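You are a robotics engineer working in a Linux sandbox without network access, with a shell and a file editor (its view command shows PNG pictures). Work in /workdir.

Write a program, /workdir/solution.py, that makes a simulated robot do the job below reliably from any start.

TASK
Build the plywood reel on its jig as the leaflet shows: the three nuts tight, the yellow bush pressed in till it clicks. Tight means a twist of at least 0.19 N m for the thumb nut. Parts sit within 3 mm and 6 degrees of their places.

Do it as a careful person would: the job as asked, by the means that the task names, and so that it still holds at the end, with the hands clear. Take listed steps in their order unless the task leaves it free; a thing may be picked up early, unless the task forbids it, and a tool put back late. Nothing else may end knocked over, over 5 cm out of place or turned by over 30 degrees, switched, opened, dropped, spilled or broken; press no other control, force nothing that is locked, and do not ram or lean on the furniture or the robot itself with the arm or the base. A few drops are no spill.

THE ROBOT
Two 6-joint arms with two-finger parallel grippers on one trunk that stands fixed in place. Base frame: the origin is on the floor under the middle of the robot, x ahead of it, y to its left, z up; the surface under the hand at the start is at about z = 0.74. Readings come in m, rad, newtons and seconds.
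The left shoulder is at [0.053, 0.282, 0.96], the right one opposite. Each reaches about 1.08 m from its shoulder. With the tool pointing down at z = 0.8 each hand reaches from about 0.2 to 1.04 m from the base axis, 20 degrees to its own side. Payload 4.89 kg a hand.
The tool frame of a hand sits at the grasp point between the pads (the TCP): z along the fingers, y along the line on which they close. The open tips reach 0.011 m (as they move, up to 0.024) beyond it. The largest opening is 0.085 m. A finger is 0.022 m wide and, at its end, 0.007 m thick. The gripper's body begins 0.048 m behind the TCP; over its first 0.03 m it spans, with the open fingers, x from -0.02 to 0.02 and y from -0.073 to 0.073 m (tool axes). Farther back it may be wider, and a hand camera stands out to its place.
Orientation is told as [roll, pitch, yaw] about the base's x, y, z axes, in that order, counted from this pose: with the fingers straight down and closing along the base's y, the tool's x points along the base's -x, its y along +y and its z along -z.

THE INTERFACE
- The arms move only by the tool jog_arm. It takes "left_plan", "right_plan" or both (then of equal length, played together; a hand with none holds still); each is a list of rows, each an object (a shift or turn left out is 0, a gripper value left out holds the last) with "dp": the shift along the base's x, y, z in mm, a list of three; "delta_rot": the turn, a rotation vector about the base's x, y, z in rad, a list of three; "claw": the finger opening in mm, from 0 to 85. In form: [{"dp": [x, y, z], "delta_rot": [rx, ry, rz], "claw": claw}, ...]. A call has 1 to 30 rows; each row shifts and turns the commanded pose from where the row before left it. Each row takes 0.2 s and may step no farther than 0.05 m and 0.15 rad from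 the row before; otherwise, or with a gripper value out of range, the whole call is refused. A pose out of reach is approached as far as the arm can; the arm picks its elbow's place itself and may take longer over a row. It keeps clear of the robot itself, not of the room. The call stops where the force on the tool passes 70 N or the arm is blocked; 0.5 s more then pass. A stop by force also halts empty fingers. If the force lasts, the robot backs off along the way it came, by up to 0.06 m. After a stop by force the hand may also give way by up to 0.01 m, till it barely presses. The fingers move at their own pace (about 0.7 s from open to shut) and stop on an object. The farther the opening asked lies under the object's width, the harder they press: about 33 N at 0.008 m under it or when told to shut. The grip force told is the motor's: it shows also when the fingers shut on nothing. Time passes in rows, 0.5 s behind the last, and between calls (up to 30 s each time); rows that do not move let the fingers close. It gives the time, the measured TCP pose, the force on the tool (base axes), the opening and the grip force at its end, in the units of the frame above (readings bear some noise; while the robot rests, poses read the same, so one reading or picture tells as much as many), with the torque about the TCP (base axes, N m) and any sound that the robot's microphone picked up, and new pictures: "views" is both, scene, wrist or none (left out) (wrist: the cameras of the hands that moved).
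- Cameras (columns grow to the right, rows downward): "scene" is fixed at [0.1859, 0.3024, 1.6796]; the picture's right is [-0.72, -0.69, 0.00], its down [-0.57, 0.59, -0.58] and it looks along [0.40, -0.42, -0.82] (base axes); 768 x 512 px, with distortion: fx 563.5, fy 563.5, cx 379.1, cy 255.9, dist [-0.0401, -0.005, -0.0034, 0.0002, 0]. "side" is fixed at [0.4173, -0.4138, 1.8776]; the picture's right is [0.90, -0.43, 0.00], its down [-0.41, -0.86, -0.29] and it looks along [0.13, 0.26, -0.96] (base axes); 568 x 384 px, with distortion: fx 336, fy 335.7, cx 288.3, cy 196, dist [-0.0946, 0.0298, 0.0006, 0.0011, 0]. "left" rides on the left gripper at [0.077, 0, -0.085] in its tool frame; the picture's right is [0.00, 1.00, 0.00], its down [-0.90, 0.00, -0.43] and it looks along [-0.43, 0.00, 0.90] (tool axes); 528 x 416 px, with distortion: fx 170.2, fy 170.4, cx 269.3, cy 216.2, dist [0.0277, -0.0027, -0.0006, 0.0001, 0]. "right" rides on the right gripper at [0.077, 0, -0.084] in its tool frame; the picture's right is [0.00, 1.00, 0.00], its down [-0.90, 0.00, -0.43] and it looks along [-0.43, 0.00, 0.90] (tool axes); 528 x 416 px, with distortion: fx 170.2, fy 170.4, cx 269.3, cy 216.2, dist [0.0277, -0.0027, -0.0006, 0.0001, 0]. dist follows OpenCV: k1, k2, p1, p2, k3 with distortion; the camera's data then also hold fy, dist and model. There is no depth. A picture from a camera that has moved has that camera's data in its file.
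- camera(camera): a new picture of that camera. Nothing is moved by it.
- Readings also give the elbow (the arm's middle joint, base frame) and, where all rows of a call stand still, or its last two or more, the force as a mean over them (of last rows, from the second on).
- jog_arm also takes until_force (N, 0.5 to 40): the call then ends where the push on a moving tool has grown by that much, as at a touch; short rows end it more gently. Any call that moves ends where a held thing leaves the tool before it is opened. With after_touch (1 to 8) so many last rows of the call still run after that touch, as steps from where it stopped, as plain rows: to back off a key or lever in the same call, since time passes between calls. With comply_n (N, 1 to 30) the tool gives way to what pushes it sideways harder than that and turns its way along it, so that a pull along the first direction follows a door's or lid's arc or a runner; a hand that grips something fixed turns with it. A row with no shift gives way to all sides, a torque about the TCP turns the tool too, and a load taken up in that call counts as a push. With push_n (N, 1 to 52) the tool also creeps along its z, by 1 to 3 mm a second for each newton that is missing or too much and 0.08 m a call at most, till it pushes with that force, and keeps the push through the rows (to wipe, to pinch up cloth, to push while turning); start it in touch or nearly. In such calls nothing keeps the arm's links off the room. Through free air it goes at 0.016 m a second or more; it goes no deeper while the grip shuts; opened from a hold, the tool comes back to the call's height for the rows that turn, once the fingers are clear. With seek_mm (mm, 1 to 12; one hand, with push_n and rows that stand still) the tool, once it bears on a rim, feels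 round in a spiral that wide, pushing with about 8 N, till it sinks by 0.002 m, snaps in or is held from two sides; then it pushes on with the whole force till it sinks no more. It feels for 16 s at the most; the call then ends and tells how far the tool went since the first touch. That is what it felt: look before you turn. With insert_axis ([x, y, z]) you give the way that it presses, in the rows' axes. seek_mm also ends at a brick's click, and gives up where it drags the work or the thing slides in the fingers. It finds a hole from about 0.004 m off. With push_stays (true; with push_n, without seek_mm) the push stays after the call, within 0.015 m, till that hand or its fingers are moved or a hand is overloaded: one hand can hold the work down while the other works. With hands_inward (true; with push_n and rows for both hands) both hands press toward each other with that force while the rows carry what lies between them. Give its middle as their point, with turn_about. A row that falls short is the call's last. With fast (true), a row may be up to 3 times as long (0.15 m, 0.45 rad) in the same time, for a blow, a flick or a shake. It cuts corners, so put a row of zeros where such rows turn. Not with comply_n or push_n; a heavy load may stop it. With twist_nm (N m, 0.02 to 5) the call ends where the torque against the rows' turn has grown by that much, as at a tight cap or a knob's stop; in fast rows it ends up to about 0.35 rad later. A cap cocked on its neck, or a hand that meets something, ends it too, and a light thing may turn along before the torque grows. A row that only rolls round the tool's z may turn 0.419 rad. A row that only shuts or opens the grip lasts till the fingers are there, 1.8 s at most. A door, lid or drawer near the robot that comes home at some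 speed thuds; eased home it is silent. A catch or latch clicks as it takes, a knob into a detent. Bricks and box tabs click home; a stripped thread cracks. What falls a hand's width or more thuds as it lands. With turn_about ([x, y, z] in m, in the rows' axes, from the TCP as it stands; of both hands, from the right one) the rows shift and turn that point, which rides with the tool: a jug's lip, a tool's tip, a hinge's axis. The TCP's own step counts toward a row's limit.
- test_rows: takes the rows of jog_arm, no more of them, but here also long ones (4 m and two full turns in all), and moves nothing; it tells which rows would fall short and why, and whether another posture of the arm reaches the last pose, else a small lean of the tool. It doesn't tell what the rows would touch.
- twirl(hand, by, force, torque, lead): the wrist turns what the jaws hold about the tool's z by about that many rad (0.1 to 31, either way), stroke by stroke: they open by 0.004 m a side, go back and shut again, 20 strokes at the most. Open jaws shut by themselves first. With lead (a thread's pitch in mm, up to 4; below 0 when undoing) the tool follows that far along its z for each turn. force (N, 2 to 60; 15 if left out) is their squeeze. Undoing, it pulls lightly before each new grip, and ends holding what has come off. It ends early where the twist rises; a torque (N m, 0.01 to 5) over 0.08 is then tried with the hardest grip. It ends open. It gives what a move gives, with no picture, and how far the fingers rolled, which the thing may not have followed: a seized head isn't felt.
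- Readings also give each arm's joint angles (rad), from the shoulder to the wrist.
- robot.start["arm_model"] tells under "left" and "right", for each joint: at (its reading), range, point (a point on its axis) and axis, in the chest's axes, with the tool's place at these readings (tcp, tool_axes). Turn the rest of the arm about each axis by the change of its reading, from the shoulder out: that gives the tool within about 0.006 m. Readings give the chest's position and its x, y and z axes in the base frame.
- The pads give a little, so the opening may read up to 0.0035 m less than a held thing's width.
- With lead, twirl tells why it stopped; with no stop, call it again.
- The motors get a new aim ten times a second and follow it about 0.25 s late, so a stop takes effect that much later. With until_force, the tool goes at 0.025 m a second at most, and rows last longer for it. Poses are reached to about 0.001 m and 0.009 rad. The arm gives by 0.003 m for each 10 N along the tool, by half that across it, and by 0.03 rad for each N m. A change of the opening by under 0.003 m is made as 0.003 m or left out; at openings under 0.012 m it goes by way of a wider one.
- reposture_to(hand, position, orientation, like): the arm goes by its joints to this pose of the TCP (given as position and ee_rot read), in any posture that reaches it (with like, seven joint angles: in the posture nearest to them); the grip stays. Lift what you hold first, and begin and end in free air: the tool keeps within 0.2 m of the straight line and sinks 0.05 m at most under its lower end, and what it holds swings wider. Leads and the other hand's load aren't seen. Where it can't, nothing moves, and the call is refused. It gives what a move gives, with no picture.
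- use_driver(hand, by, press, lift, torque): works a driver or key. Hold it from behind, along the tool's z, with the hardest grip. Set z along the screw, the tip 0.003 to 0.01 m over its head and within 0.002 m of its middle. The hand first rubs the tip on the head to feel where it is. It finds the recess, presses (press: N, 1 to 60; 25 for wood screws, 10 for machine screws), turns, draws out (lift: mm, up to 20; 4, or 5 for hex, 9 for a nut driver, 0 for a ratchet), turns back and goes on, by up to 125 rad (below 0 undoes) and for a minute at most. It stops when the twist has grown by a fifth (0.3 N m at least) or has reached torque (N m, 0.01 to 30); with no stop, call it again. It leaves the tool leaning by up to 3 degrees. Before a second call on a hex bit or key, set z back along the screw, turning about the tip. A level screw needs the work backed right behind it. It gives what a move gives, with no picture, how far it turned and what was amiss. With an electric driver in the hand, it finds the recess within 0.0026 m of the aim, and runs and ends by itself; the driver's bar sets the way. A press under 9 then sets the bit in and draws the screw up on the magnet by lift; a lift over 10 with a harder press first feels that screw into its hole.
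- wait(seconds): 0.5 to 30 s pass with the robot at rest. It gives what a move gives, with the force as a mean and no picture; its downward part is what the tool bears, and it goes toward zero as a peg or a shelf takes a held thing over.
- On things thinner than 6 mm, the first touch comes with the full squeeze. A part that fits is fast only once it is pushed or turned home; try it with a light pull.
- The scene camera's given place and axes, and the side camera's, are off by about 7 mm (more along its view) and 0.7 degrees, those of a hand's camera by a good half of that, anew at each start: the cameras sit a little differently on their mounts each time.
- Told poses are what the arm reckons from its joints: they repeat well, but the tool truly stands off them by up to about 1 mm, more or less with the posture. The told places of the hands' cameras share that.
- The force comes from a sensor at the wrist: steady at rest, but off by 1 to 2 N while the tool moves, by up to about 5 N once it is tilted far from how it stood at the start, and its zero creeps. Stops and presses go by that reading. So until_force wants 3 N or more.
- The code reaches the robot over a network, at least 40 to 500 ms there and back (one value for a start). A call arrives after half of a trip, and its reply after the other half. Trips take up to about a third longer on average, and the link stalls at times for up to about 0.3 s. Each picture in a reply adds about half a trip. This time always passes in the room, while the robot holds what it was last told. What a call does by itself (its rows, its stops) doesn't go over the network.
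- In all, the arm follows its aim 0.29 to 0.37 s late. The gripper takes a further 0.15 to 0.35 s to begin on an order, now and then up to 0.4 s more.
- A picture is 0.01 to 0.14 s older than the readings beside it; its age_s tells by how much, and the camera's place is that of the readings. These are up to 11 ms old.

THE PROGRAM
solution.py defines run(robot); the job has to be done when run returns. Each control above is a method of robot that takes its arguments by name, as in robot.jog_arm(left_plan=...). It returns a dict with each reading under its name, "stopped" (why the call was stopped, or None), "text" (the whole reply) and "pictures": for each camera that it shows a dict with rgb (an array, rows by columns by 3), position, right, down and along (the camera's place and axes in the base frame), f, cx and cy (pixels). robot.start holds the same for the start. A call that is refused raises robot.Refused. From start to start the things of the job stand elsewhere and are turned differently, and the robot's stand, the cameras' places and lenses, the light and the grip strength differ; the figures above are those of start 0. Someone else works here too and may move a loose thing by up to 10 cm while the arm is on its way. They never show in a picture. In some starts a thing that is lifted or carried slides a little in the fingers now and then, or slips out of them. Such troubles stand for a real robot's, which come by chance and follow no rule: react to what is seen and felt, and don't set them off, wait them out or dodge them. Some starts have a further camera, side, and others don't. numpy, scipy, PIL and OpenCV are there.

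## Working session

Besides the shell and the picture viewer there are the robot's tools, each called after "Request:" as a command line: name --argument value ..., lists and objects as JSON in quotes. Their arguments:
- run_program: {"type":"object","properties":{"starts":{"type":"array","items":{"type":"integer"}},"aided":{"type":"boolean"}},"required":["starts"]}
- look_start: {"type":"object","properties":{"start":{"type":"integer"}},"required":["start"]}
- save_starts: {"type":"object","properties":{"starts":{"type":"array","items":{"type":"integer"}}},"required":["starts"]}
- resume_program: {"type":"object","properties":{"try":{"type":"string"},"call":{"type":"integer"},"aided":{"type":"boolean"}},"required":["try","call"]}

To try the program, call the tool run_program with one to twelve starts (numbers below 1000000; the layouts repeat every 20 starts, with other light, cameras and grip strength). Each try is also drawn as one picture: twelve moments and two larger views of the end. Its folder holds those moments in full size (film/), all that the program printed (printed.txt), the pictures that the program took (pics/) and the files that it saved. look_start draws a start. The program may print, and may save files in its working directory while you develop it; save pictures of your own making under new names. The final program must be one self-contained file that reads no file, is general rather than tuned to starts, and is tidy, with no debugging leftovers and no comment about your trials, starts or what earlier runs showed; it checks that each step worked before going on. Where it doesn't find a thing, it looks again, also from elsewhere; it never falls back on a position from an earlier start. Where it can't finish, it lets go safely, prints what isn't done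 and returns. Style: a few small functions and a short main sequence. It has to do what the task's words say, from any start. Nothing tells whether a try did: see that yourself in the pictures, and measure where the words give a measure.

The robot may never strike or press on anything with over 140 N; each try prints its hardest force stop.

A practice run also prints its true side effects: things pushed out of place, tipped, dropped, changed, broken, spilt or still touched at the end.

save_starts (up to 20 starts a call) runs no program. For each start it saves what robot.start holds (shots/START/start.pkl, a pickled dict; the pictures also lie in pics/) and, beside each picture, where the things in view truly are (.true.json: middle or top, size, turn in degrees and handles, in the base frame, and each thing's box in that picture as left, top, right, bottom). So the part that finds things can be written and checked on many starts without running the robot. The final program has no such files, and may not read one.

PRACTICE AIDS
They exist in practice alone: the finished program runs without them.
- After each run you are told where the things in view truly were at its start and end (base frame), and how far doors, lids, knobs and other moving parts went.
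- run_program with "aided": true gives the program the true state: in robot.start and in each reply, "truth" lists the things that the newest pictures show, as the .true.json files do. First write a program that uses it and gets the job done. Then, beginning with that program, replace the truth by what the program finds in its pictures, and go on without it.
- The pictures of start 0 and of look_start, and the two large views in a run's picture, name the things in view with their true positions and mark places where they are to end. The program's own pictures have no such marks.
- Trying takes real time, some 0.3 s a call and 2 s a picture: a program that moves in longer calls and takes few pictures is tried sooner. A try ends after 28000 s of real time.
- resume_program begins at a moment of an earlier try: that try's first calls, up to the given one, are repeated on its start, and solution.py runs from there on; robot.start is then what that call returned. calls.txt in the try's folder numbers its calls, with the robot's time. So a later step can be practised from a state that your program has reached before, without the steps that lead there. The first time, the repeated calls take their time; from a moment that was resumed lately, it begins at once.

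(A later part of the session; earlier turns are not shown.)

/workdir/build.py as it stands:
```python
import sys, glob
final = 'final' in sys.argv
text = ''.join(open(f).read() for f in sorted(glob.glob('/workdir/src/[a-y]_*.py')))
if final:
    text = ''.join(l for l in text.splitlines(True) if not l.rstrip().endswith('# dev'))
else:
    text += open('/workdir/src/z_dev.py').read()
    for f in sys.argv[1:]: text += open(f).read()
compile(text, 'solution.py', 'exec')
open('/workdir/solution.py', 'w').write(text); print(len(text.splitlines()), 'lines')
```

```bash
cd /workdir; cat src/c_hand.py; cat src/e_plans.py
```

```text
# ---------------------------------------------------------------- hands

class Retry(Exception):
    """Something is not as expected: look again, then go on. The part, if one is given, has to be found anew."""

    def __init__(self, reason, part=None):
        super().__init__(reason)
        self.part = part


class GiveUp(Exception):
    """The job cannot be finished."""


DOWN = np.diag([-1.0, 1.0, -1.0, 1.0])


def tool_pose(position, yaw=0.0, lean=(0, 0, 0)):
    return frame(position, lean) @ spin(yaw) @ DOWN


def lean_and_yaw(pose):
    """Splits the turn of an upright frame into a lean (rotation vector) and a yaw."""
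    axis = np.cross(UP, pose[:3, 2])
    lean = axis / (norm(axis) + 1e-12) * np.arctan2(norm(axis), pose[2, 2])
    return lean, rotvec(frame(turn=-lean) @ pose)[2]


def raised(pose, height):
    return frame((0, 0, height)) @ pose


def backed(tool, distance):
    return tool @ frame((0, 0, -distance))


def path(start, end, step=0.035):
    """Tool poses on the straight way from one to the other; the wrist never rolls past its back."""
    a, b = (np.hstack([pose[:3, 3], *lean_and_yaw(pose @ DOWN)]) for pose in (start, end))
    count = int(max(norm(b[:3] - a[:3]) / step, (norm(b[3:6] - a[3:6]) + abs(b[6] - a[6])) / 0.13)) + 1
    return [tool_pose(x[:3], x[6], x[3:6]) for x in np.linspace(a, b, count + 1)[1:]]


class Hand:
    def __init__(self, robot, side):
        self.robot, self.side, self.sign = robot, side, 1 if side == "left" else -1
        self.shoulder = np.add(robot.start["chest position"], robot.start["arm_model"][side]["point"][0])
        self.home = tool_pose((0.42, 0.55 * self.sign, 1.06))
        self.mount = np.eye(4)  # how the camera sits off its told place
        self.jig = None  # the pose of the lower flange, as this arm reckons
        self.lenses = []  # the camera's told place in the tool frame, picture by picture
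        self.part = self.grasp = None  # what it holds, and the tool's pose in that part's frame
        self.snags = []  # poses at which something went wrong
        self.sounds = ""
        self.read(robot.start)

    def read(self, reply):
        turn = Rotation.from_euler("xyz", reply[self.side + "_ee_rot"]).as_rotvec()
        self.pose = frame(reply[self.side + "_position"], turn) @ DOWN
        self.opening = reply[self.side + "_opening"] / MM
        self.force, self.squeeze = norm(reply[self.side + "_wrist_force"]), reply[self.side + "_finger_force"]
        self.reply = reply
        self.sounds += reply.get("heard") or ""
        if self.part:
            self.part.pose = self.pose @ inv(self.grasp)
            if "left the tool" in (reply["stopped"] or "") or self.opening < 3:
                part, self.part = self.part, None
                raise Retry(f"the {part.shape.name} slipped out of the fingers", part)
        return reply["stopped"]

    def jog(self, rows, **options):
        return self.read(self.robot.jog_arm(**{self.side + "_plan": rows}, **options))

    def follow(self, poses, opening, touch):
        """Goes through the poses; tells why it was stopped, if it was."""
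        rows = []
        for a, b in zip([self.pose, *poses], poses):
            shift, turn = b[:3, 3] - a[:3, 3], rotvec(b @ inv(a))
            count = int(max(norm(shift) / 0.048, norm(turn) / 0.145)) + 1
            rows += [{"dp": (shift / count / MM).tolist(), "delta_rot": (turn / count).tolist()}] * count
        if opening is not None:
            rows[0] = {**rows[0], "claw": float(opening)}
        for first in range(0, len(rows), 30):
            if stop := self.jog(rows[first:first + 30], **({"until_force": touch} if touch else {})):
                return stop
        return None

    def move(self, pose, opening=None, touch=None, step=0.035):
        """Goes straight to a pose. With touch (N) it stops at a contact and tells so; else a stop is a fault.

        After a push the arm's aim lies off its pose, which a second go makes good.
        """
        for _ in range(2):
            poses = [self.in_reach(between) for between in path(self.pose, pose, step)]
            stop = self.follow(poses, opening, touch)
            if stop and not touch:
                raise Retry(f"the {self.side} arm was stopped")
            miss = inv(poses[-1]) @ self.pose
            if stop or norm(miss[:3, 3]) < 6 * MM and norm(rotvec(miss)) < 4 * DEG:
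                return bool(stop)
            log("short", miss, self.force, [l for l in self.reply["text"].splitlines() if "reach" in l])  # dev
            if self.force > 12:
                break
        raise Retry(f"the {self.side} arm did not get where it was sent")

    def claw(self, opening):
        self.jog([{"claw": float(np.clip(opening, 0, 85))}, {}])

    def twirl(self):
        return self.read(self.robot.twirl(hand=self.side, by=31, force=25, torque=0.3, lead=1.0))

    def unwind(self):
        """Rolls the wrist back to the middle of its range."""
        self.jog([{"delta_rot": [0, 0, self.reply[self.side + "_joint angles"][6] / 24]}] * 24)

    def look(self):
        """Takes a picture. The camera's place is steadier than the readings, so the pose follows from it."""
        self.jog([{}], views="wrist")
        picture = self.reply["pictures"][self.side]
        axes = np.column_stack([picture[name] for name in ("right", "down", "along")])
        told = frame(picture["position"], Rotation.from_matrix(axes).as_rotvec())
        self.lenses.append(inv(self.pose) @ told)
        lens = np.mean(self.lenses, 0)
        self.pose = told @ inv(frame(lens[:3, 3], rotvec(lens)))
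        if self.part:
            self.part.pose = self.pose @ inv(self.grasp)
        return View(picture, told, self)

    def wrist(self, tool):
        """Points along the wrist's housing; None unless the arm gets there with some way to spare in its joints."""
        wrist = tool[:3, 3] - 0.242 * tool[:3, 2] - self.shoulder
        radius = max(np.hypot(*wrist[:2]), 0.14)
        azimuth = np.arctan2(wrist[1], wrist[0]) + self.sign * np.arcsin(0.134 / radius)
        across = polar(1, azimuth + np.pi / 2)
        link = np.cross(tool[:3, 2], across)
        if radius < 0.25 or norm(link) < 0.4:
            return None
        link /= norm(link)
        joint, outward = wrist - 0.1 * link, polar(1, azimuth)
        span = np.hypot(joint @ outward, joint[2])
        if not 0.24 < span < 0.808:
            return None
        forearm = np.arctan2(joint @ outward, joint[2]) + np.arccos((span ** 2 - 0.027) / (0.784 * span))
        roll = np.arctan2(link @ -tool[:3, 1], link @ -tool[:3, 0])
        unwound = abs(roll - lean_and_yaw(tool @ DOWN)[1] + azimuth) < np.pi
        if forearm + np.arctan2(link[2], link @ outward) < 4.6 and abs(roll) < 2.7 and unwound:
            return self.shoulder + joint + np.outer((-0.01, 0.05, 0.11, 0.15), self.sign * across)
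        return None

    def reaches(self, tool):
        return self.wrist(tool) is not None

    def in_reach(self, tool):
        """The pose itself or, if it is too far off, leant outward just so much that the arm gets there."""
        axis = np.cross(tool[:3, 3] - self.shoulder, UP)
        for angle in np.arange(0, 0.9, 0.02) if norm(backed(tool, 0.242)[:3, 3] - self.shoulder) > 0.6 else ():
            leant = frame(tool[:3, 3], axis / norm(axis) * angle) @ frame(-tool[:3, 3]) @ tool
            if self.reaches(leant):
                return leant
        return tool


# ---------------------------------------------------------------- planning

# The hand, its pose in the part's frame, the width between its pads, and the pose that the part is taken to.
Plan = namedtuple("Plan", "cost hand grasp width goal")

# Lines along a part (radius, angle, foot, top) on whose two sides the pads can hold it: how wide it is
# there, at which yaws they close, and how far askew they may be.
Line = namedtuple("Line", "radius angle foot top width yaws skews", defaults=[range(0, 360, 30), [0]])
LINES = {UPPER: [Line(0, 0, 20, 37.5, 35)], TUBE: [Line(0, 0, 0, 99, 32)], NUT: [Line(0, 0, 9.5, 21, 24.5)],
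         BUSH: [Line(0, 0, 14, 25, 35.5), Line(0, 0, 0, 14, 26)],
         STAVE: [Line(65.9, 0, 0, 99.8, 70.7, (0, 180), (-16, -8, 0, 8, 16)),
                 *[Line(69.5, angle, 0, 99.8, 11, (90, 270)) for angle in (-21, 0, 21)]]}


def grasps(shape):
    """Tool poses in the part's frame, along its axis, from which it can be put into its seat."""
    yaws = (-90, 90) if shape is STAVE else range(-180, 180, 15)
    return [tool_pose(np.multiply(HANDLING[shape].point, MM), yaw * DEG) for yaw in yaws]


@cache
def holds(shape):
    """All ways to hold a part: (tool pose in its frame, width, how weak the hold is)."""
    found = []
    for line in LINES[shape]:
        tip, boxes = fingertip(line.width), gripper(line.width + 4)
        sides = grid([0], [-line.width / 2, line.width / 2], np.arange(line.foot, line.top + 0.1)) * MM
        for z, yaw, skew, pitch, depth in grid(spread(line.foot, line.top, 24, 2), line.yaws, line.skews,
                                               range(0, 360, 15), (-3, -1, 1, 3, 5, 8, 13)):
            axis = frame(polar(line.radius * MM, line.angle * DEG), (line.angle + yaw) * DEG * UP)
            grasp = backed(frame(z * MM * UP, skew * DEG * UP) @ frame(turn=(0, pitch * DEG, 0)), (tip - depth) * MM)
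            across, _, along = apply(inv(grasp), sides).T / MM
            lengths = ((abs(across) < 10) & (along < tip - 1) & (along > tip - 25)).reshape(2, -1).sum(1)
            if lengths.min() >= 4 and lengths.max() >= 9 and gap(boxes, axis @ grasp, shape.cloud) > 0:
                found.append((axis @ grasp, line.width, 20 / lengths.mean() + abs(skew) / 20 + ramp(depth, 6, -3)))
    return found


def standoff(shape, grasp):
    """How far back from a grasp the fingertips are well clear of the part."""
    x, y, z = apply(inv(grasp), shape.cloud).T
    return 0.04 - z[(abs(x) < 0.015) & (abs(y) < 0.045)].min()


def lean_cost(tool, width):
    """How awkward a tool pose is by its lean and by its nearness to the table."""
    lean = np.arccos(np.clip(-tool[2, 2], -1, 1))
    room = table_gap(gripper(width), tool) if lean < 80 * DEG else -1
    return 1.5 * lean ** 2 + ramp(room, 4 * MM, 0) if room > 0 else np.inf


def cost(hand, tool, width, points):
    """How awkward it is to grip at this tool pose, to come to it along the tool's axis and to leave it upward."""
    leaning = lean_cost(tool, width)
    if leaning == np.inf or not all(map(hand.reaches, (tool, backed(tool, 0.012), hand.in_reach(backed(tool, 0.06))))):
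        return np.inf
    around, boxes = near(points, tool[:3, 3], 0.4), gripper(width + 12)
    room = gap(gripper(width), tool, around) + 1 * MM
    for pose in tool, backed(tool, 0.02), backed(tool, 0.04), raised(tool, 0.03), raised(tool, 0.07):
        room = min(room, gap(boxes, pose, around))
        if room < 1 * MM:
            return np.inf
    if wrist_gap(hand, tool, around) < 15 * MM:
        return np.inf
    snags = sum(norm(snag[:3, 3] - tool[:3, 3]) < 0.06 and norm(rotvec(inv(snag) @ tool)) < 0.3 for snag in hand.snags)
    return (leaning + snags + 3 * ramp(room, 10 * MM, 0) + abs(lean_and_yaw(tool @ DOWN)[1])
            + norm(tool[:3, 3] - hand.shoulder))


def cheapest(plans):
    return sorted((plan for plan in plans if plan.cost < np.inf), key=lambda plan: plan.cost)


def plan_mount(cell, part, start, goal):
    """The ways to take a part from a pose straight to its seat, the best first."""
    shape, width, points = part.shape, HANDLING[part.shape].width, cell.obstacles(part)
    goals = [goal @ spin(angle) for angle in np.arange(0, 2 * np.pi - 0.01, shape.symmetry or 15 * DEG)]
    plans = []
    for hand in cell.hands:
        picks = cheapest(Plan(cost(hand, start @ grasp, width, points), hand, grasp, width, None) for grasp in grasps(shape))
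        plans += [pick._replace(cost=pick.cost + cost(hand, goal @ pick.grasp, width, points), goal=goal)
                  for pick in picks[:None if shape.symmetry else 1] for goal in goals]
    return cheapest(plans)


def plan_rest(cell, part, picks, rests):
    """For each free spot, the best way to put a part there in one of some resting poses; the best first."""
    points = cell.obstacles(part)
    ways = cheapest(pick._replace(cost=pick.cost + lean_cost(rest @ pick.grasp, pick.width), goal=rest)
                    for pick in picks for rest in rests)
    ways = [way for k, way in enumerate(ways) if k in (0, 1, 3, 7, 15, 30, 60, 120)]
    plans = []
    for spot in cell.free_spots(part):
        goals = [(way, frame(spot, yaw * DEG * UP) @ way.goal) for way in ways for yaw in range(0, 360, 30)]
        plans += cheapest(way._replace(cost=way.cost + cost(way.hand, goal @ way.grasp, way.width, points), goal=goal)
                          for way, goal in goals)[:1]
    return cheapest(plans)


def on_end(shape):
    return [resting(shape, tip) for tip in ((0, np.pi) if shape.reversible else (0,))]


def plan_move(cell, part, goal=None):
    """A way to stand a part on a free spot, from which it can go to the goal if there is one.

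    Where one grip cannot get it upright, it is laid on its side.
    """
    shape, points = part.shape, cell.obstacles(part)
    if not shape.symmetry:
        part.pose = part.pose @ spin(np.arctan2(part.pose[2, 1], part.pose[2, 0]))
    picks = cheapest(Plan(cost(hand, part.pose @ grasp, width, points) + weakness, hand, grasp, width, None)
                     for grasp, width, weakness in holds(shape) for hand in cell.hands)
    plans = plan_rest(cell, part, picks, on_end(shape))
    log("plan_move", shape.name, part.middle, len(picks), len(plans))  # dev
    if not plans and part.pose[2, 2] < 0.9:
        sides = [resting(shape, np.pi / 2) @ spin(angle * DEG) for angle in range(0, 360, 180 if shape.symmetry else 30)]
        plans, goal = plan_rest(cell, part, picks, sides), None
    return next((plan for plan in plans if goal is None or plan_mount(cell, part, shape.righted(plan.goal), goal)), None)


def plan_shove(cell, part):
    """The ways to push a part into free room with shut fingers, the best first; these go from grasp to goal."""
    points, cloud, pushes = cell.obstacles(part), part.cloud, []
    foot = cloud[:, 2].min()
    room = cell.room(points[points[:, 2] > foot + 4 * MM], 0.01)
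    for angle, share, length in grid(np.arange(24) * 15 * DEG, np.linspace(-0.75, 0.75, 7), (0.04, 0.07, 0.1)):
        ahead, aside, _ = apply(spin(-angle), cloud - part.middle).T
        side = share * abs(aside).max()
        back, other = sorted(ahead[abs(aside - side - half) < 7 * MM].min(initial=0) for half in (-7 * MM, 7 * MM))
        contact = frame([*part.middle[:2], foot + (fingertip(2) + 4) * MM], angle * UP) @ frame((back, side, 0))
        turn = -length * side / (np.mean(ahead ** 2 + aside ** 2) + back ** 2 + side ** 2)  # as friction lets it swing
        moves = [contact @ frame((k * length, 0, 0), k * turn * UP) @ inv(contact) for k in (0.3, 0.6, 1)]
        rooms = np.array([room[on_chart(apply(move, cloud))] for move in moves])
        merit = rooms[-1].clip(0, 0.04).mean() + 10 * rooms.clip(-1, 0).mean() - 0.02 * length - 0.5 * (other - back)
        for hand, yaw in product(cell.hands, (0, np.pi)):
            tool, goal = (contact @ tool_pose((x, 0, 0), yaw) for x in (-0.02, length - 0.011))
            pushes.append(Plan(-1000 * merit + cost(hand, tool, 2, np.vstack([points, cloud])), hand, tool, 2, goal))
    return (push for push in cheapest(pushes)
            if all(cost(push.hand, tool, 2, points) < np.inf for tool in path(push.grasp, push.goal, 0.015)))
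```

```bash
cd /workdir; cat src/d_cell.py
```

```text
# ---------------------------------------------------------------- the bench

# Where the TCP grips an upright part, its width there, and how deep it goes into its seat (mm).
Handling = namedtuple("Handling", "point width depth")
HANDLING = {UPPER: Handling((0, 0, 45), 35, 36), STAVE: Handling((69.5, 0, 89), 11, 6),
            TUBE: Handling((0, 0, 88), 32, 5.5), BUSH: Handling((0, 0, 38.5), 35.5, 12),
            NUT: Handling((0, 0, 29), 24.5, 12)}

# A part's place in the lower flange's frame.
Seat = namedtuple("Seat", "name shape place")
SEATS = [Seat("tube", TUBE, frame((0, 0, 6.5 * MM))),
         *[Seat(f"stave {n}", STAVE, raised(POCKETS[k], 6 * MM)) for n, k in enumerate((5, 4, 0, 3, 1, 2), 1)],
         Seat("upper flange", UPPER, frame((0, 0, 0.1))),
         *[Seat(f"nut {k + 1}", NUT, frame(polar(STUD_CIRCLE * MM, k * 120 * DEG, 124 * MM))) for k in range(3)],
         Seat("bush", BUSH, frame((0, 0, 125.5 * MM)))]


class Part:
    def __init__(self, shape, pose):
        self.shape, self.pose = shape, shape.righted(pose)
        self.seat = None
        self.rounds = 0  # how often it has been worked on in its seat

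    @property
    def middle(self):
        return apply(self.pose, self.shape.middle)

    @property
    def cloud(self):
        return apply(self.pose, self.shape.cloud)

    def off(self, pose):
        return self.middle - apply(pose, self.shape.middle)

    def slack(self, shift, rise):
        """How far a fit may move it; a part that stands upright hardly tilts."""
        if self.pose[2, 2] < np.cos(2 * DEG):
            return shift, shift, rise, *[max(1.5, 1.5 * MM / norm(self.shape.box[1] - self.shape.middle) / DEG)] * 3
        return shift, shift, rise, 0.3, 0.3, 0.7 * shift if self.shape.symmetry else 0.01


def gap(boxes, pose, points):
    """How near the points come to boxes at a pose."""
    local = apply(inv(pose), points)
    for axis in 2, 1, 0:
        local = local[(local[:, axis] > boxes[..., axis].min() - 0.02) & (local[:, axis] < boxes[..., axis].max() + 0.02)]
    local = np.ascontiguousarray(local.T)
    return min(np.maximum(low[:, None] - local, local - high[:, None]).max(0).min(initial=0.02) for low, high in boxes)


def table_gap(boxes, pose):
    return pose[2, 3] + (pose[2, :3] * boxes).min(1).sum(1).min() - TABLE


def part_gap(shape, pose, points):
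    local = apply(inv(pose), points)
    radial = np.hypot(local[:, 0], local[:, 1]) - shape.widest.outer * MM
    beside = np.maximum(np.maximum(shape.box[0] - local, local - shape.box[1]).max(1), radial).min(initial=1)
    return min(beside, table_gap(shape.box[None], pose))


def wrist_gap(hand, tool, points):
    joints = hand.wrist(tool) if hand.reaches(tool) else []
    return min((norm(points - joint, axis=1).min(initial=joint[2] - TABLE) for joint in joints), default=1) - 0.06


def near(points, place, radius):
    return points[norm(points[:, :2] - place[:2], axis=1) < radius]


def clearance(hand, tool, boxes, points):
    """The least gap that the hand, its wrist and its load keep at a pose; the load may sag in the fingers."""
    tool, around = hand.in_reach(tool), near(points, tool[:3, 3], 0.4)
    gaps = [gap(boxes, tool, around), table_gap(boxes, tool), wrist_gap(hand, tool, around)]
    if hand.part:
        gaps += [part_gap(hand.part.shape, raised(tool @ inv(hand.grasp), -sag), around) for sag in (0, 0.02)]
    return min(gaps)


class Cell:
    """The two hands and all that is known of the bench."""

    def __init__(self, robot):
        self.hands = [Hand(robot, "left"), Hand(robot, "right")]
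        self.parts = []
        self.jig = None  # the pose of the lower flange
        self.ground = None  # the chart's mask of the table top
        self.fixtures = np.zeros((0, 3))

    def obstacles(self, but=None):
        return np.vstack([self.fixtures] + [part.cloud for part in self.parts if part is not but])

    def heard(self, sound):
        return any(sound in hand.sounds for hand in self.hands)

    def part_in(self, seat):
        return next((part for part in self.parts if part.seat is seat), None)

    def room(self, points, border):
        """A chart of the distance to some obstacles and to a border along the table's edge; within them it is negative."""
        free = cv2.erode(self.ground, np.ones((2 * round(border / STEP) + 1,) * 2))
        free[on_chart(points)] = 0
        free = cv2.morphologyEx(free, cv2.MORPH_OPEN, np.ones((3, 3)))
        return (cv2.distanceTransform(free, cv2.DIST_L2, 3) - cv2.distanceTransform(1 - free, cv2.DIST_L2, 3)) * STEP

    def free_spots(self, part):
        """Places on the table with room for a part, the nearest to the jig first."""
        room = self.room(self.obstacles(part), 0.05)[::15, ::15].ravel()
        spots = grid(ROWS[::15], COLUMNS[::15], [0])[room > (0.15 if part.shape is UPPER else 0.06)]
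        return spots[leading(-norm(spots - self.jig[:3, 3], axis=1), 50)]

    def travel(self, hand, tool, opening=None):
        """Rises, crosses at a height that clears everything, and comes down to a pose."""
        other = self.hands[hand is self.hands[0]]
        if tool is not hand.home and norm(other.pose[:3, 3] - other.home[:3, 3]) > 0.02:
            self.travel(other, other.home, 85)
        points = self.obstacles(hand.part)
        boxes = np.vstack([gripper(width) for width in np.linspace(hand.opening, opening or hand.opening, 4)])
        lowest = max(hand.pose[2, 3], tool[2, 3])
        for z in np.arange(lowest, max(lowest + 0.01, 1.13), 0.012):
            start, end = (raised(pose, z - pose[2, 3]) for pose in (hand.pose, tool))
            if all(clearance(hand, pose, boxes, points) > 10 * MM for pose in [start, *path(start, end, 0.02)]):
                break
        if z - hand.pose[2, 3] > 2 * MM:
            hand.move(start)
        hand.move(end, opening)
        if z - tool[2, 3] > 2 * MM:
            hand.move(tool, step=0.025)

    def survey(self, shift=0.0):
        """Pictures of the whole table from above."""
        views = []
        for hand in self.hands:
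            for x, y in (0.56, 0.44), (0.8, 0.44), (0.8, 0.24), (0.56, 0.24), (0.68, 0.05):
                self.travel(hand, tool_pose((x + shift, hand.sign * (y + shift), 1.05), 8 * shift), 85)
                views.append(hand.look())
        return views

    def circle(self, part):
        """Pictures of a part from all round, each from as low as the known and the lost parts allow."""
        hand = min(self.hands, key=lambda hand: norm(part.middle - hand.shoulder))
        x, y, _ = part.middle - hand.shoulder
        place = hand.shoulder * [1, 1, 0] + polar(np.clip(np.hypot(x, y), 0.45, 0.95), np.arctan2(y, x))
        points = np.vstack([self.obstacles(), part.cloud])
        floor = TABLE + min(0.16, max(norm(shape.box[1] - shape.box[0]) for shape in filter(self.missing, HANDLING)))
        views = []
        for yaw in np.clip(np.arctan2(y, x) + 1.1 * np.arange(-2, 3), -2.6, 2.6):
            tool = tool_pose(place + polar(-0.04, yaw), yaw)
            blocked = (z for z in np.arange(1.06, floor, -0.01)
                       if clearance(hand, raised(tool, z), gripper(85), points) < 15 * MM)
            self.travel(hand, raised(tool, next(blocked, floor) + 0.04), 85)
            views.append(hand.look())
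        return views

    def find_ground(self, views):
        """Marks the table top on the chart, without the leaflet's stand, which becomes an obstacle."""
        table = chart(views, "table", TABLE)
        contours = cv2.findContours((table > 0.5).astype(np.uint8), cv2.RETR_EXTERNAL, cv2.CHAIN_APPROX_SIMPLE)[0]
        self.ground = np.zeros(table.shape, np.uint8)
        cv2.fillConvexPoly(self.ground, cv2.convexHull(max(contours, key=cv2.contourArea)), 1)
        edge = np.zeros((461, 461))
        edge[230:245, 20:441], edge[215:230, 20:441] = 1, -1
        contrast = chart(views, "paper", TABLE) - table
        for score, place in peaks(contrast, edge / edge.clip(0).sum(), np.arange(-30, 31) * DEG, self.ground, 1):
            log("leaflet", score, place)  # dev
            sheet = apply(frame(turn=(0, 25 * DEG, 0)), block((0, -0.22, 0), (0, 0.22, 0.3), 8 * MM))
            back = sheet * [-1, 1, 1] + [0.26, 0, 0]
            self.fixtures = apply(raised(place, TABLE), np.vstack([sheet, back]))
            corners = apply(place, [(0, -0.22, 0), (0, 0.22, 0), (0.6, 0.22, 0), (0.6, -0.22, 0)])
            cells = (corners[:, 1::-1] - [COLUMNS[0], ROWS[0]]) / STEP
            cv2.fillConvexPoly(self.ground, cells.round().astype(np.int32), 0)
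        self.ground = cv2.erode(self.ground, np.ones((7, 7)))

    def find_jig(self, views):
        """The lower flange is the wooden disc that lies on a dark plate."""
        wood, dark = (chart(views, colour, TABLE + 0.02) for colour in ("wood", "dark"))
        radius = np.hypot(*np.mgrid[-150:151, -150:151])
        disc, rim = radius < 123, (radius > 130) & (radius < 150)
        found = peaks(wood - dark, disc / disc.sum() - rim / rim.sum(), [0.0], 1, 1)
        log("jig", found)  # dev
        if found and found[0][0] > 0.6:
            self.jig = raised(found[0][1], TABLE + 10 * MM)

    def calibrate(self, hand, survey):
        """Fits the hand's camera, and the jig, to pictures of the lower flange from several sides."""
        views = nearest([view for view in survey if view.hand is hand], self.jig[:3, 3])
        for x, z, yaw, lean in (0, 0.25, 0, 0), (-0.05, 0.19, 0, -0.3), (0, 0.18, -1.9, 0), (0, 0.18, 1.9, 0):
            self.travel(hand, tool_pose(self.jig[:3, 3] + (x, 0, z), yaw, (0, lean, 0)), 85)
            views.append(hand.look())
        level = (10, 10, 0.01, 0.01, 0.01)
        pose = refine(LOWER, self.jig, views, (*level, 0.01), reaches=(12, 8, 5, 3, 2), hand=hand)
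        pose = best_turn(LOWER, pose, views[-4:])
        self.jig = hand.jig = refine(LOWER, pose, views, (*level, 2), reaches=(2, 1.5, 1.5), hand=hand)
        log("calibrated", hand.side, hand.mount, self.jig, support(LOWER, self.jig, views))  # dev
        if support(LOWER, self.jig, views) < 0.6:
            raise GiveUp("the lower flange is not clearly seen")
        return views[-4:-3]

    def add_fixtures(self):
        """Adds the jig and the rack that the staves stand in to the obstacles."""
        studs = [polar(STUD_CIRCLE * MM, k * 120 * DEG) + block((-2 * MM, -2 * MM, 0), (2 * MM, 2 * MM, 0.136))
                 for k in range(3)]
        jig = np.vstack([LOWER.cloud, block((-0.135, -0.14, 0), (0.135, 0.14, 0)), *studs])
        staves = [part for part in self.parts if part.shape is STAVE]
        rack = frame(np.mean([part.middle for part in staves], 0) * [1, 1, 0] + [0, 0, TABLE + 0.02],
                     (0, 0, np.median([lean_and_yaw(part.pose)[1] for part in staves])))
        self.fixtures = np.vstack([self.fixtures, apply(self.jig, jig),
                                   apply(rack, block((-0.093, -0.105, 0), (0.093, 0.105, 0)))])

    def missing(self, shape):
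        return sum(seat.shape is shape for seat in SEATS) - sum(part.shape is shape for part in self.parts)

    def taken(self, shape, pose):
        """Whether known parts are where this one would be."""
        known = KDTree(np.vstack([apply(self.jig, LOWER.cloud)] + [part.cloud for part in self.parts]))
        return np.mean(known.query(apply(pose, shape.cloud))[0] < 4.5 * MM) > 0.5

    def find_standing(self, shape, views):
        """Adds the missing parts of one kind that stand upright."""
        found = []
        for score, pose in on_table(shape, views, self.ground, self.missing(shape) + 5):
            close = nearest(views, apply(pose, shape.middle))
            pose = settle(shape, pose, close, 0.3)
            found.append((support(shape, pose, close, 0.8), score, Part(shape, pose)))
        log("found", shape.name, [(round(a, 2), round(b, 2), c.middle) for a, b, c in found])  # dev
        for quality, score, part in sorted(found, key=lambda item: -item[0] - item[1]):
            on_jig = norm(part.middle - self.jig[:3, 3]) < 0.13
            if quality > 0.5 and self.missing(shape) and not on_jig and not self.taken(shape, part.pose):
                self.parts.append(part)

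    def best_fit(self, shape, poses, views):
        """Fits rough poses, also shifted, turned over and shaken; gives the best, and how well it is borne out."""
        known, fits = self.obstacles(), []
        others = [frame((0, 0, z)) for z in (-0.012, 0.012)] if shape.reversible else [shape.flip]

        def fit(start, close, bare):
            pose = settle(shape, settle(shape, start, close, 8), close, 8)
            both = [] if self.taken(shape, pose) else close + bare
            fits.append((support(shape, pose, both, doubt=len(shape.point) / 2), -len(fits), pose, close, bare))

        for pose in poses:
            bare = nearest(views, apply(pose, shape.middle), 6)
            close = [view.screened(known) for view in bare]
            for start in [pose] + [pose @ other for other in others]:
                fit(start, close, bare)
        for shake in RANDOM.normal(size=(16, 3)) * 3 * MM / norm(shape.box[1] - shape.middle):
            _, _, pose, close, bare = max(fits)
            fit(pose @ frame(shape.middle, shake) @ frame(-shape.middle), close, bare)
        merit, _, pose, close, bare = max(fits)
        log("best fit", shape.name, apply(pose, shape.middle), np.arccos(pose[2, 2]) / DEG, merit, support(shape, pose, close + bare))  # dev
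        return Part(shape, pose), merit and support(shape, pose, close + bare)

    def seek(self, shape, views, place, within, hunches=()):
        """The likeliest pose of a part, however it lies round a place, and how well it is borne out."""
        known = self.obstacles()
        bare = [view.without([Part(LOWER, self.jig), *self.parts]) for view in views]
        seen = [view.screened(known) for view in bare]
        tips = [0.0] if shape.symmetry else [0.0, np.pi / 2]
        hunches = hunches or [pose for tip in tips for _, pose in on_table(shape, seen, self.ground, 3, tip)]
        return self.best_fit(shape, lying(shape, seen, self.ground, place, within) + hunches, bare)

    def find_any_way(self, shape, views, place, least):
        """Seeks one part, and looks closely at the likeliest place. Tells whether it is found."""
        guess, _ = self.seek(shape, views, place, 0.3)
        views += self.circle(guess)
        turns = [(0, 0, 0), *polar(np.pi / 2, np.arange(12) * 30 * DEG)] if shape in (NUT, BUSH) else []
        hunches = [guess.pose] + [frame(guess.middle, turn) @ frame(-shape.middle) for turn in turns]
        part, quality = self.seek(shape, nearest(views, guess.middle, 9), guess.middle, 0.06, hunches)
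        if quality > least:
            part.seat = next((seat for seat in SEATS if self.sits(part, seat)), None)
            self.parts.append(part)
        return quality > least

    def still_there(self, part, views):
        if part.seat and part.shape.reversible and any(other.seat and other.shape is UPPER for other in self.parts):
            return True
        close = [view.screened(self.obstacles(part)) for view in nearest(views, part.middle, 5)]
        pose = refine(part.shape, part.pose, close, part.slack(2, 2), reaches=(2, 1.5))
        log("still there", part.shape.name, part.middle, part.off(pose) / MM, support(part.shape, pose, close))  # dev
        return support(part.shape, pose, close) > 0.5 and norm(part.off(pose)) < 6 * MM

    def sits(self, part, seat):
        off = part.off(self.jig @ seat.place)
        return part.shape is seat.shape and norm(off[:2]) < 4 * MM and off[2] < 2.5 * MM and part.pose[2, 2] > 0.997

    def take_stock(self, place):
        """Sees which parts are where they were, and seeks the others, first round a place and again from elsewhere."""
        views = self.survey(RANDOM.uniform(-0.03, 0.03))
        self.parts = [part for part in self.parts if self.still_there(part, views)]
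        for least, shift in (0.68, 0.05), (0.62, -0.05), (0.55, None):
            for shape in HANDLING:
                while self.missing(shape) and self.find_any_way(shape, views, place, least):
                    pass
            if shift is None or not any(map(self.missing, HANDLING)):
                return
            views = self.survey(shift)

    def set_up(self):
        for shift in 0.0, 0.05, -0.05:
            views = self.survey(shift)
            self.find_jig(views)
            if self.jig is not None:
                break
        else:
            raise GiveUp("the jig is not found")
        self.find_ground(views)
        for hand in self.hands[::-1]:
            views += self.calibrate(hand, views)
        self.find_ground(views)
        for shift in 0.05, -0.05, None:
            for shape in filter(self.missing, HANDLING):
                self.find_standing(shape, views)
            if shift is None or not any(map(self.missing, HANDLING)):
                break
            views += self.survey(shift)
        if self.missing(STAVE) > 2:
            raise GiveUp("the staves are not found")
        self.add_fixtures()
```

```bash
cd /workdir; cat src/f_steps.py src/z_dev.py
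```

```text
# ---------------------------------------------------------------- picking and placing

def confirm(cell, hand, part, shift, rise):
    """Fits a part to a new picture; it has to be about where it was thought to be."""
    views = [hand.look().screened(cell.obstacles(part))]
    pose = refine(part.shape, part.pose, views, part.slack(shift, rise))
    log("confirm", part.shape.name, inv(part.pose) @ pose, support(part.shape, pose, views))  # dev
    if support(part.shape, pose, views) < (0.45 if pose[2, 2] > 0.9 else 0.33):
        raise Retry(f"the {part.shape.name} is not where it was", part)
    part.pose = pose


def grounded(tool, width):
    """A wide grip near the table is made with both fingertips on it, as a lying stave's edges are that low."""
    across = tool[:3, 1]
    if width < 60 or table_gap(gripper(width), tool) > 6 * MM or abs(across[2]) > 0.18:
        return tool
    tool = frame(tool[:3, 3], np.cross(across, across * [1, 1, 0])) @ frame(-tool[:3, 3]) @ tool
    return raised(tool, -table_gap(gripper(width), tool) - 1 * MM)


def pick(cell, part, plan):
    hand, back = plan.hand, standoff(part.shape, plan.grasp)
    log("pick", hand.side, part.shape.name, plan.cost, plan.width, part.pose @ plan.grasp @ DOWN, plan.goal @ plan.grasp @ DOWN)  # dev
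    cell.travel(hand, backed(part.pose @ plan.grasp, back), plan.width + 14)
    confirm(cell, hand, part, 4, 1.5)
    grasp = inv(part.pose) @ grounded(part.pose @ plan.grasp, plan.width)
    hand.move(backed(part.pose @ grasp, back - 0.008))
    hand.move(part.pose @ grasp, touch=8)
    confirm(cell, hand, part, 2, 1)
    off = inv(part.pose @ grasp) @ hand.pose
    if norm(off[:3, 3]) > 4.5 * MM:
        raise Retry(f"the fingers met something on their way to the {part.shape.name}")
    hand.claw(0)
    log("gripped", part.shape.name, hand.side, hand.opening, off, hand.force)  # dev
    if not -2 < hand.opening - plan.width < 3.5:
        raise Retry(f"the {part.shape.name} is not in the fingers as it should be", part)
    hand.part, hand.grasp = part, grasp @ frame(off[:3, 3] * [1, 0, 1], rotvec(off) * [0, 1, 0])


def measure_grasp(hand, view, tilt):
    """Finds how the part sits in the fingers. It may have slid between the pads; a stave does so along its arc."""
    shape, held = hand.part.shape, hand.part.pose

    def slid(across, down):
        if shape is STAVE and hand.opening < 20:
            return held @ frame((0, 0, -down * MM), (0, 0, across / HANDLING[STAVE].point[0]))
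        return view.tool @ frame((across * MM, 0, down * MM)) @ inv(hand.grasp)

    def fitted(slide, within):
        pose = refine(shape, slid(*slide), [view], slack, view.tool, (2, 1.5)) if within == 1 else slid(*slide)
        return support(shape, pose, [view], within) - min(0.003 * np.dot(slide, slide), 0.06), pose

    slack = (0.6, 0.5, 0.6, 0.3, tilt, 2 if shape is UPPER else 0.5)
    slides = grid(np.arange(-7.5, 8, 1.5), np.arange(-6, 31 if shape.reversible else 10, 1.5))
    slides = sorted(slides, key=lambda slide: -fitted(slide, 1.5)[0])
    quality, pose = max((fitted(slide, 1) for slide in [(0, 0), *slides[:6]]), key=lambda fit: fit[0])
    log("in hand", shape.name, inv(view.tool) @ pose @ hand.grasp, quality, fitted((0, 0), 1)[0], slides[0])  # dev
    hand.part.pose, hand.grasp = pose, inv(pose) @ view.tool


def release(hand):
    """Opens the fingers and draws them back."""
    back = standoff(hand.part.shape, hand.grasp) if hand.part else 0.04
    hand.part = None
    if hand.squeeze > 3:
        hand.claw(hand.opening + 13)
    hand.move(backed(hand.pose, back))


def set_down(cell, hand, goal):
    """Puts the held part on the table."""
    part = hand.part
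    cell.travel(hand, raised(goal, 0.035) @ hand.grasp)
    measure_grasp(hand, hand.look(), 3)
    stopped = hand.move(raised(goal, -0.004) @ hand.grasp, touch=4)
    log("set down", stopped, inv(goal) @ part.pose)  # dev
    release(hand)
    part.pose = part.shape.righted(goal)
    confirm(cell, hand, part, 3, 1)


def local_goal(hand, place, view):
    """The seat as this picture shows it, on the flange that holds it."""
    shape = hand.part.shape
    base, pose = (UPPER, raised(hand.jig, 0.1)) if shape in (NUT, BUSH) else (LOWER, hand.jig)
    fit = pose if shape is UPPER else refine(base, pose, [view], (0.7, 0.7, 0.01, 0.01, 0.01, 0.2), reaches=(2, 1.5))
    log("base", inv(pose) @ fit, support(base, fit, [view]))  # dev
    return fit @ inv(pose) @ hand.jig @ place


def align(hand, pose):
    """Brings the held part to a pose as exactly as the joints allow."""
    foot = hand.part.shape.middle * [1, 1, 0]
    for _ in range(4):
        hand.move(pose @ hand.grasp)
        hand.look()
        miss = (apply(hand.part.pose, foot) - apply(pose, foot))[:2]
        log("align", miss / MM)  # dev
        if norm(miss) < 0.5 * MM:
            break


def insert(cell, hand, place):
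    """Carries the held part to its place on the jig and lowers it in, feeling for the way where it bears."""
    part, shape = hand.part, hand.part.shape
    depth = HANDLING[shape].depth * MM
    outside = frame((0.015 if shape is STAVE else 0, 0, 0))
    above = depth + (0.04 if shape.reversible else 0.018)
    cell.travel(hand, raised(hand.jig @ place @ outside, above) @ hand.grasp)
    for tilt in 0.6, 1.5, 1.5:
        view = hand.look()
        measure_grasp(hand, view, tilt)
        goal = local_goal(hand, place, view)
        if not hand.move(raised(goal @ outside, depth + 0.008) @ hand.grasp, touch=6):
            align(hand, raised(goal, depth + 0.004))
            stopped = hand.move(raised(hand.pose, -part.off(goal)[2] - 0.5 * MM), touch=6)
            log("lowered", stopped, part.off(goal)[2] / MM, hand.reply[hand.side + "_wrist_force"])  # dev
            if part.off(goal)[2] > 2 * MM:
                hand.jog([{}, {}], push_n=12, seek_mm=3)
                log("sought", (hand.reply["stopped"] or "")[30:70], part.off(goal)[2] / MM, inv(goal) @ part.pose)  # dev
            if part.off(goal)[2] < 2 * MM:
                return
            outside = np.eye(4)
        hand.move(raised(hand.pose, depth + 0.012))
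    raise Retry(f"the {shape.name} does not go into its seat")


def relocate(cell, part, goal=None):
    """Moves a part to a free spot of the table, if there is a way; tells whether there was."""
    plan = plan_move(cell, part, goal)
    if plan:
        pick(cell, part, plan)
        set_down(cell, plan.hand, plan.goal)
    return plan is not None


def seat_part(cell, part, seat):
    """Takes a part straight to its seat, if there is a way, and sees that it sits; tells whether there was."""
    plans = plan_mount(cell, part, part.pose, cell.jig @ seat.place) if part.shape is seat.shape else []
    for plan in plans[:1]:
        hand, place = plan.hand, inv(cell.jig) @ plan.goal
        pick(cell, part, plan)
        insert(cell, hand, place)
        release(hand)
        part.pose = hand.jig @ place
        confirm(cell, hand, part, 1, 3)
        if not cell.sits(part, seat):
            raise Retry(f"the {part.shape.name} is not down in its seat", part)
        part.seat = seat
    return bool(plans)


def shove(cell, part):
    """Pushes a part that no grip can get at into free room, if there is a way."""
    if plan := next(plan_shove(cell, part), None):
        log("shove", part.shape.name, plan.hand.side, plan.width, plan.grasp @ DOWN, plan.goal @ DOWN)  # dev
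        cell.travel(plan.hand, raised(plan.grasp, 0.04), plan.width)
        if not plan.hand.move(plan.grasp, touch=6):
            plan.hand.move(plan.goal, touch=10)
        log("shoved", plan.hand.pose @ DOWN, plan.hand.reply["stopped"])  # dev


def hand_over(cell, place, opening):
    """Brings the better placed hand, pointing down, over a point."""
    plans = cheapest(Plan(cost(hand, tool_pose(place), opening, cell.fixtures), hand, None, opening, None)
                     for hand in cell.hands)
    if not plans:
        raise GiveUp("the reel is out of reach")
    cell.travel(plans[0].hand, tool_pose(place + 0.035 * UP), opening)
    return plans[0].hand


# ---------------------------------------------------------------- the leaflet's steps

def mount(cell, seat):
    """Fills a seat, or first clears the jig of a fallen part or stands a part where a hand can take it."""
    loose = sorted((part for part in cell.parts if not part.seat), key=lambda part: norm(part.off(cell.jig)[:2]))
    strays = [part for part in loose if len(near(part.cloud, cell.jig[:3, 3], 0.125))]
    fitting = [part for part in loose if part.shape is seat.shape]
    if not (any(seat_part(cell, part, seat) or relocate(cell, part) for part in strays)
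            or any(seat_part(cell, part, seat) for part in fitting)
            or any(relocate(cell, part, cell.jig @ seat.place) for part in fitting)):
        stuck = min(strays + fitting, key=lambda part: part.pose[2, 2], default=None)
        if stuck:
            shove(cell, stuck)
        raise Retry(f"no {seat.shape.name} is found that a hand can take to its place", stuck)


def inspect(cell, seat):
    """Looks everything over before the upper flange hides the barrel."""
    cell.part_in(seat).rounds += 1
    cell.take_stock(cell.jig[:3, 3])


def tighten(cell, seat):
    """Screws a nut down till the twist rises, and sees that it is down on the flange."""
    nut, grip = cell.part_in(seat), (0, 0, 32 * MM)
    hand = hand_over(cell, apply(nut.pose, grip), 38)
    confirm(cell, hand, nut, 1, 1)
    if hand.move(tool_pose(apply(nut.pose, grip)), touch=8):
        raise Retry("the fingers met something on their way to a nut")
    for _ in range(5):
        stop = hand.twirl()
        log("twirled", stop, hand.pose, hand.reply.get("heard"), [l for l in hand.reply["text"].splitlines() if "rolled" in l or "strokes" in l])  # dev
        if stop:
            break
    hand.claw(38)
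    hand.unwind()
    hand.move(raised(hand.pose, 0.03))
    nut.pose = raised(hand.jig @ seat.place, -6 * MM)
    confirm(cell, hand, nut, 1, 3)
    if "twist" not in (stop or "") or nut.off(hand.jig @ seat.place)[2] > -2.5 * MM:
        raise Retry("a nut does not come tight", nut)
    nut.rounds += 1


def press(cell, seat):
    """Presses the bush home with the fingertips on its head, till it clicks."""
    bush = cell.part_in(seat)
    tool = tool_pose(apply(bush.pose, (0, 0, BUSH.height + fingertip(18) * MM)))
    hand = hand_over(cell, tool[:3, 3], 18)
    hand.move(raised(tool, 0.008))
    hand.move(raised(tool, -0.002), touch=8)
    for force in 18, 29, 38, 45, 52:
        if not cell.heard("snap"):
            hand.jog([{}] * 8, push_n=force)
            log("pressed", force, hand.force, inv(tool) @ hand.pose, [h.sounds for h in cell.hands], hand.reply["stopped"])  # dev
    hand.jog([{"dp": [0, 0, 30]}])
    hand.move(raised(tool, 0.03), 50)
    confirm(cell, hand, bush, 1, 3)
    if not cell.heard("snap"):
        raise Retry("the bush does not click")
    bush.rounds += 1


# Each step, and how often the part in that seat has been worked on once it is done.
STEPS = [*[(mount, seat, 0) for seat in SEATS[:7]], (inspect, SEATS[6], 1),
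         *[(mount, seat, 0) for seat in SEATS[7:11]],
         *[(tighten, seat, rounds) for rounds in (1, 2) for seat in SEATS[8:11]],
         (mount, SEATS[11], 0), (press, SEATS[11], 1)]


def steps_left(cell):
    return [(step, seat) for step, seat, rounds in STEPS if not cell.part_in(seat) or cell.part_in(seat).rounds < rounds]


def let_go(hand):
    """Lowers what the hand holds onto whatever lies below, and takes the hand off."""
    if hand.part:
        hand.move(raised(hand.pose, TABLE - hand.pose[2, 3]), touch=5)
    release(hand)


def recover(cell, fault):
    """After a fault: frees the hand that was at work and finds everything anew."""
    lost = getattr(fault, "part", None)
    hand = max(cell.hands, key=lambda hand: norm(hand.pose[:3, 3] - hand.home[:3, 3]))
    hand.snags.append(hand.pose)
    held = Plan(0, hand, hand.grasp, hand.opening, None)
    plans = hand.part and plan_rest(cell, hand.part, [held], on_end(hand.part.shape))
    if plans:
        set_down(cell, hand, plans[0].goal)
    else:
        with suppress(Retry):
            let_go(hand)
    cell.parts = [part for part in cell.parts if part is not lost]
    cell.take_stock(hand.snags[-1][:3, 3])


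def build(cell, troubles):
    """Works through the steps; after a fault it recovers and goes on with the first step that is left."""
    fault, faults = None, Counter()
    for _ in range(60):
        if not steps_left(cell):
            return
        try:
            if fault:
                recover(cell, fault)
                fault = None
            else:
                step, seat = steps_left(cell)[0]
                log("STEP", step.__name__, seat.name)  # dev
                step(cell, seat)
        except troubles as error:
            log("RETRY", error)  # dev
            print("RETRY", len(_CALLS), str(error)[:70])  # dev
            fault, kind = error, (str(error), len(steps_left(cell)))
            faults[kind] += 1
            if faults[kind] > 3 or sum(faults.values()) > 15:
                raise GiveUp(error) from error


def run(robot):
    cell, troubles = Cell(robot), (Retry, robot.Refused)
    try:
        cell.set_up()
        build(cell, troubles)
    except (GiveUp, *troubles) as reason:
        print("Stopped:", reason)
    for hand in cell.hands:
        with suppress(*troubles):
            if hand.squeeze > 3:
                let_go(hand)
        with suppress(*troubles):
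            cell.travel(hand, hand.home, 85)
    left = [f"{step.__name__} {seat.name}" for step, seat in steps_left(cell)]
    print("Not done: " + ", ".join(dict.fromkeys(left)) if left else "The reel is built.")


# ---------------------------------------------------------------- dev
import pickle, traceback, time as _time
_LOG, _CALLS, _NOW = [], [], [0.0]
def _fmt(x):
    if isinstance(x, np.ndarray) and x.shape == (4, 4):
        return "<%s|%s>" % (" ".join("%.1f" % v for v in x[:3, 3] * 1000), " ".join("%.1f" % v for v in rotvec(x) / DEG))
    if isinstance(x, np.ndarray):
        return "[" + " ".join("%.3f" % v if abs(x).max() < 1.2 and len(x) == 3 else "%.1f" % v for v in x) + "]"
    if isinstance(x, (list, tuple)):
        return "(" + " ".join(map(_fmt, x)) + ")"
    if isinstance(x, (float, np.floating)):
        return "%.2f" % x
    return str(x)
def log(*a):
    _LOG.append("#%d t%.0f " % (len(_CALLS), _NOW[0]) + " ".join(map(_fmt, a)))
    with open("log.txt", "a") as f: f.write(_LOG[-1] + "\n")
    if _CELL: _SNAP[len(_CALLS)] = _state(_CELL[-1])
_SNAP = {}
def _state(c):
    return dict(mounts={h.side: h.mount for h in c.hands}, lenses={h.side: [np.mean(h.lenses, 0)] if h.lenses else [] for h in c.hands}, jig=c.jig, jigs={h.side: h.jig for h in c.hands}, ground=c.ground, fixtures=c.fixtures,
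                parts=[(p.shape.name, p.pose, p.seat and p.seat.name) for p in c.parts], held={h.side: (c.parts.index(h.part), h.grasp) for h in c.hands if h.part})
def restore(robot, name, call=None):
    d = pickle.load(open("/workdir/runs/" + name + "/log.pkl", "rb"))
    st = d["state"] if call is None or "snaps" not in d else d["snaps"][max(k for k in d["snaps"] if k <= call)]
    robot.start = {**pickle.load(open("/workdir/shots/0/start.pkl", "rb")), **d.get("start", {}), **robot.start}
    c = Cell(robot); c.jig, c.ground, c.fixtures = st["jig"], st["ground"], st["fixtures"]
    sh = {s.name: s for s in HANDLING}; se = {s.name: s for s in SEATS}
    for n, pose, seat in st["parts"]:
        p = Part(sh[n], pose); p.seat = seat and se.get(seat, Seat(seat, None, None)); c.parts.append(p)
    for h in c.hands:
        h.jig = st.get("jigs", {}).get(h.side, c.jig)
        h.mount, h.lenses = st["mounts"][h.side], list(st["lenses"][h.side])
        if h.side in st.get("held", {}): h.part, h.grasp = c.parts[st["held"][h.side][0]], st["held"][h.side][1]
    return c
class _Spy:
    def __init__(s, robot): s.r, s.start, s.Refused = robot, robot.start, robot.Refused
    def __getattr__(s, name):
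        def call(**kw):
            rep = getattr(s.r, name)(**kw)
            slim = {k: v for k, v in rep.items() if k != "pictures"}
            slim["pictures"] = {c: {k: v for k, v in p.items() if k != "rgb"} for c, p in (rep.get("pictures") or {}).items()}
            _CALLS.append((name, kw, slim)); _NOW[0] = rep.get("time", _NOW[0])
            return rep
        return call
_run, _Cell, _CELL = run, Cell, []
class Cell(_Cell):
    def __init__(s, robot): _Cell.__init__(s, robot); _CELL.append(s)
def run(robot):
    t0 = _time.time()
    try:
        (_dev if "_dev" in globals() else _run)(_Spy(robot))
    except Exception:
        log("CRASH", traceback.format_exc()[-900:]); print(_LOG[-1][-300:])
    finally:
        pickle.dump(dict(calls=_CALLS, state=_state(_CELL[-1]), snaps=_SNAP, start={k: v for k, v in robot.start.items() if k in ("arm_model", "chest position", "truth")}), open("log.pkl", "wb"))
        print("retries", sum("RETRY" in l for l in _LOG), "real %.0f s" % (_time.time() - t0))
```

```bash
cd /workdir; python3 build.py final; awk 'length>120{print FILENAME": "FNR": "length}' solution.py; python3 -m pyflakes solution.py 2>&1 | head; cat tmp/ed.py
```

```text
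1422 lines
solution.py: 504: 121
solution.py: 721: 122
solution.py: 775: 123
solution.py: 1069: 125
solution.py: 1105: 121
solution.py: 1107: 121
solution.py: 1362: 121
python3.13: No module named pyflakes
def sub(p,*pairs):
    p='/workdir/src/'+p; s=open(p).read()
    for a,b in pairs:
        if isinstance(a,tuple): a=s[s.index(a[0]):s.index(a[1],s.index(a[0]))] if a[1] else s[s.index(a[0]):]
        assert s.count(a)==1,(p,a,s.count(a)); s=s.replace(a,b)
    open(p,'w').write(s)
```

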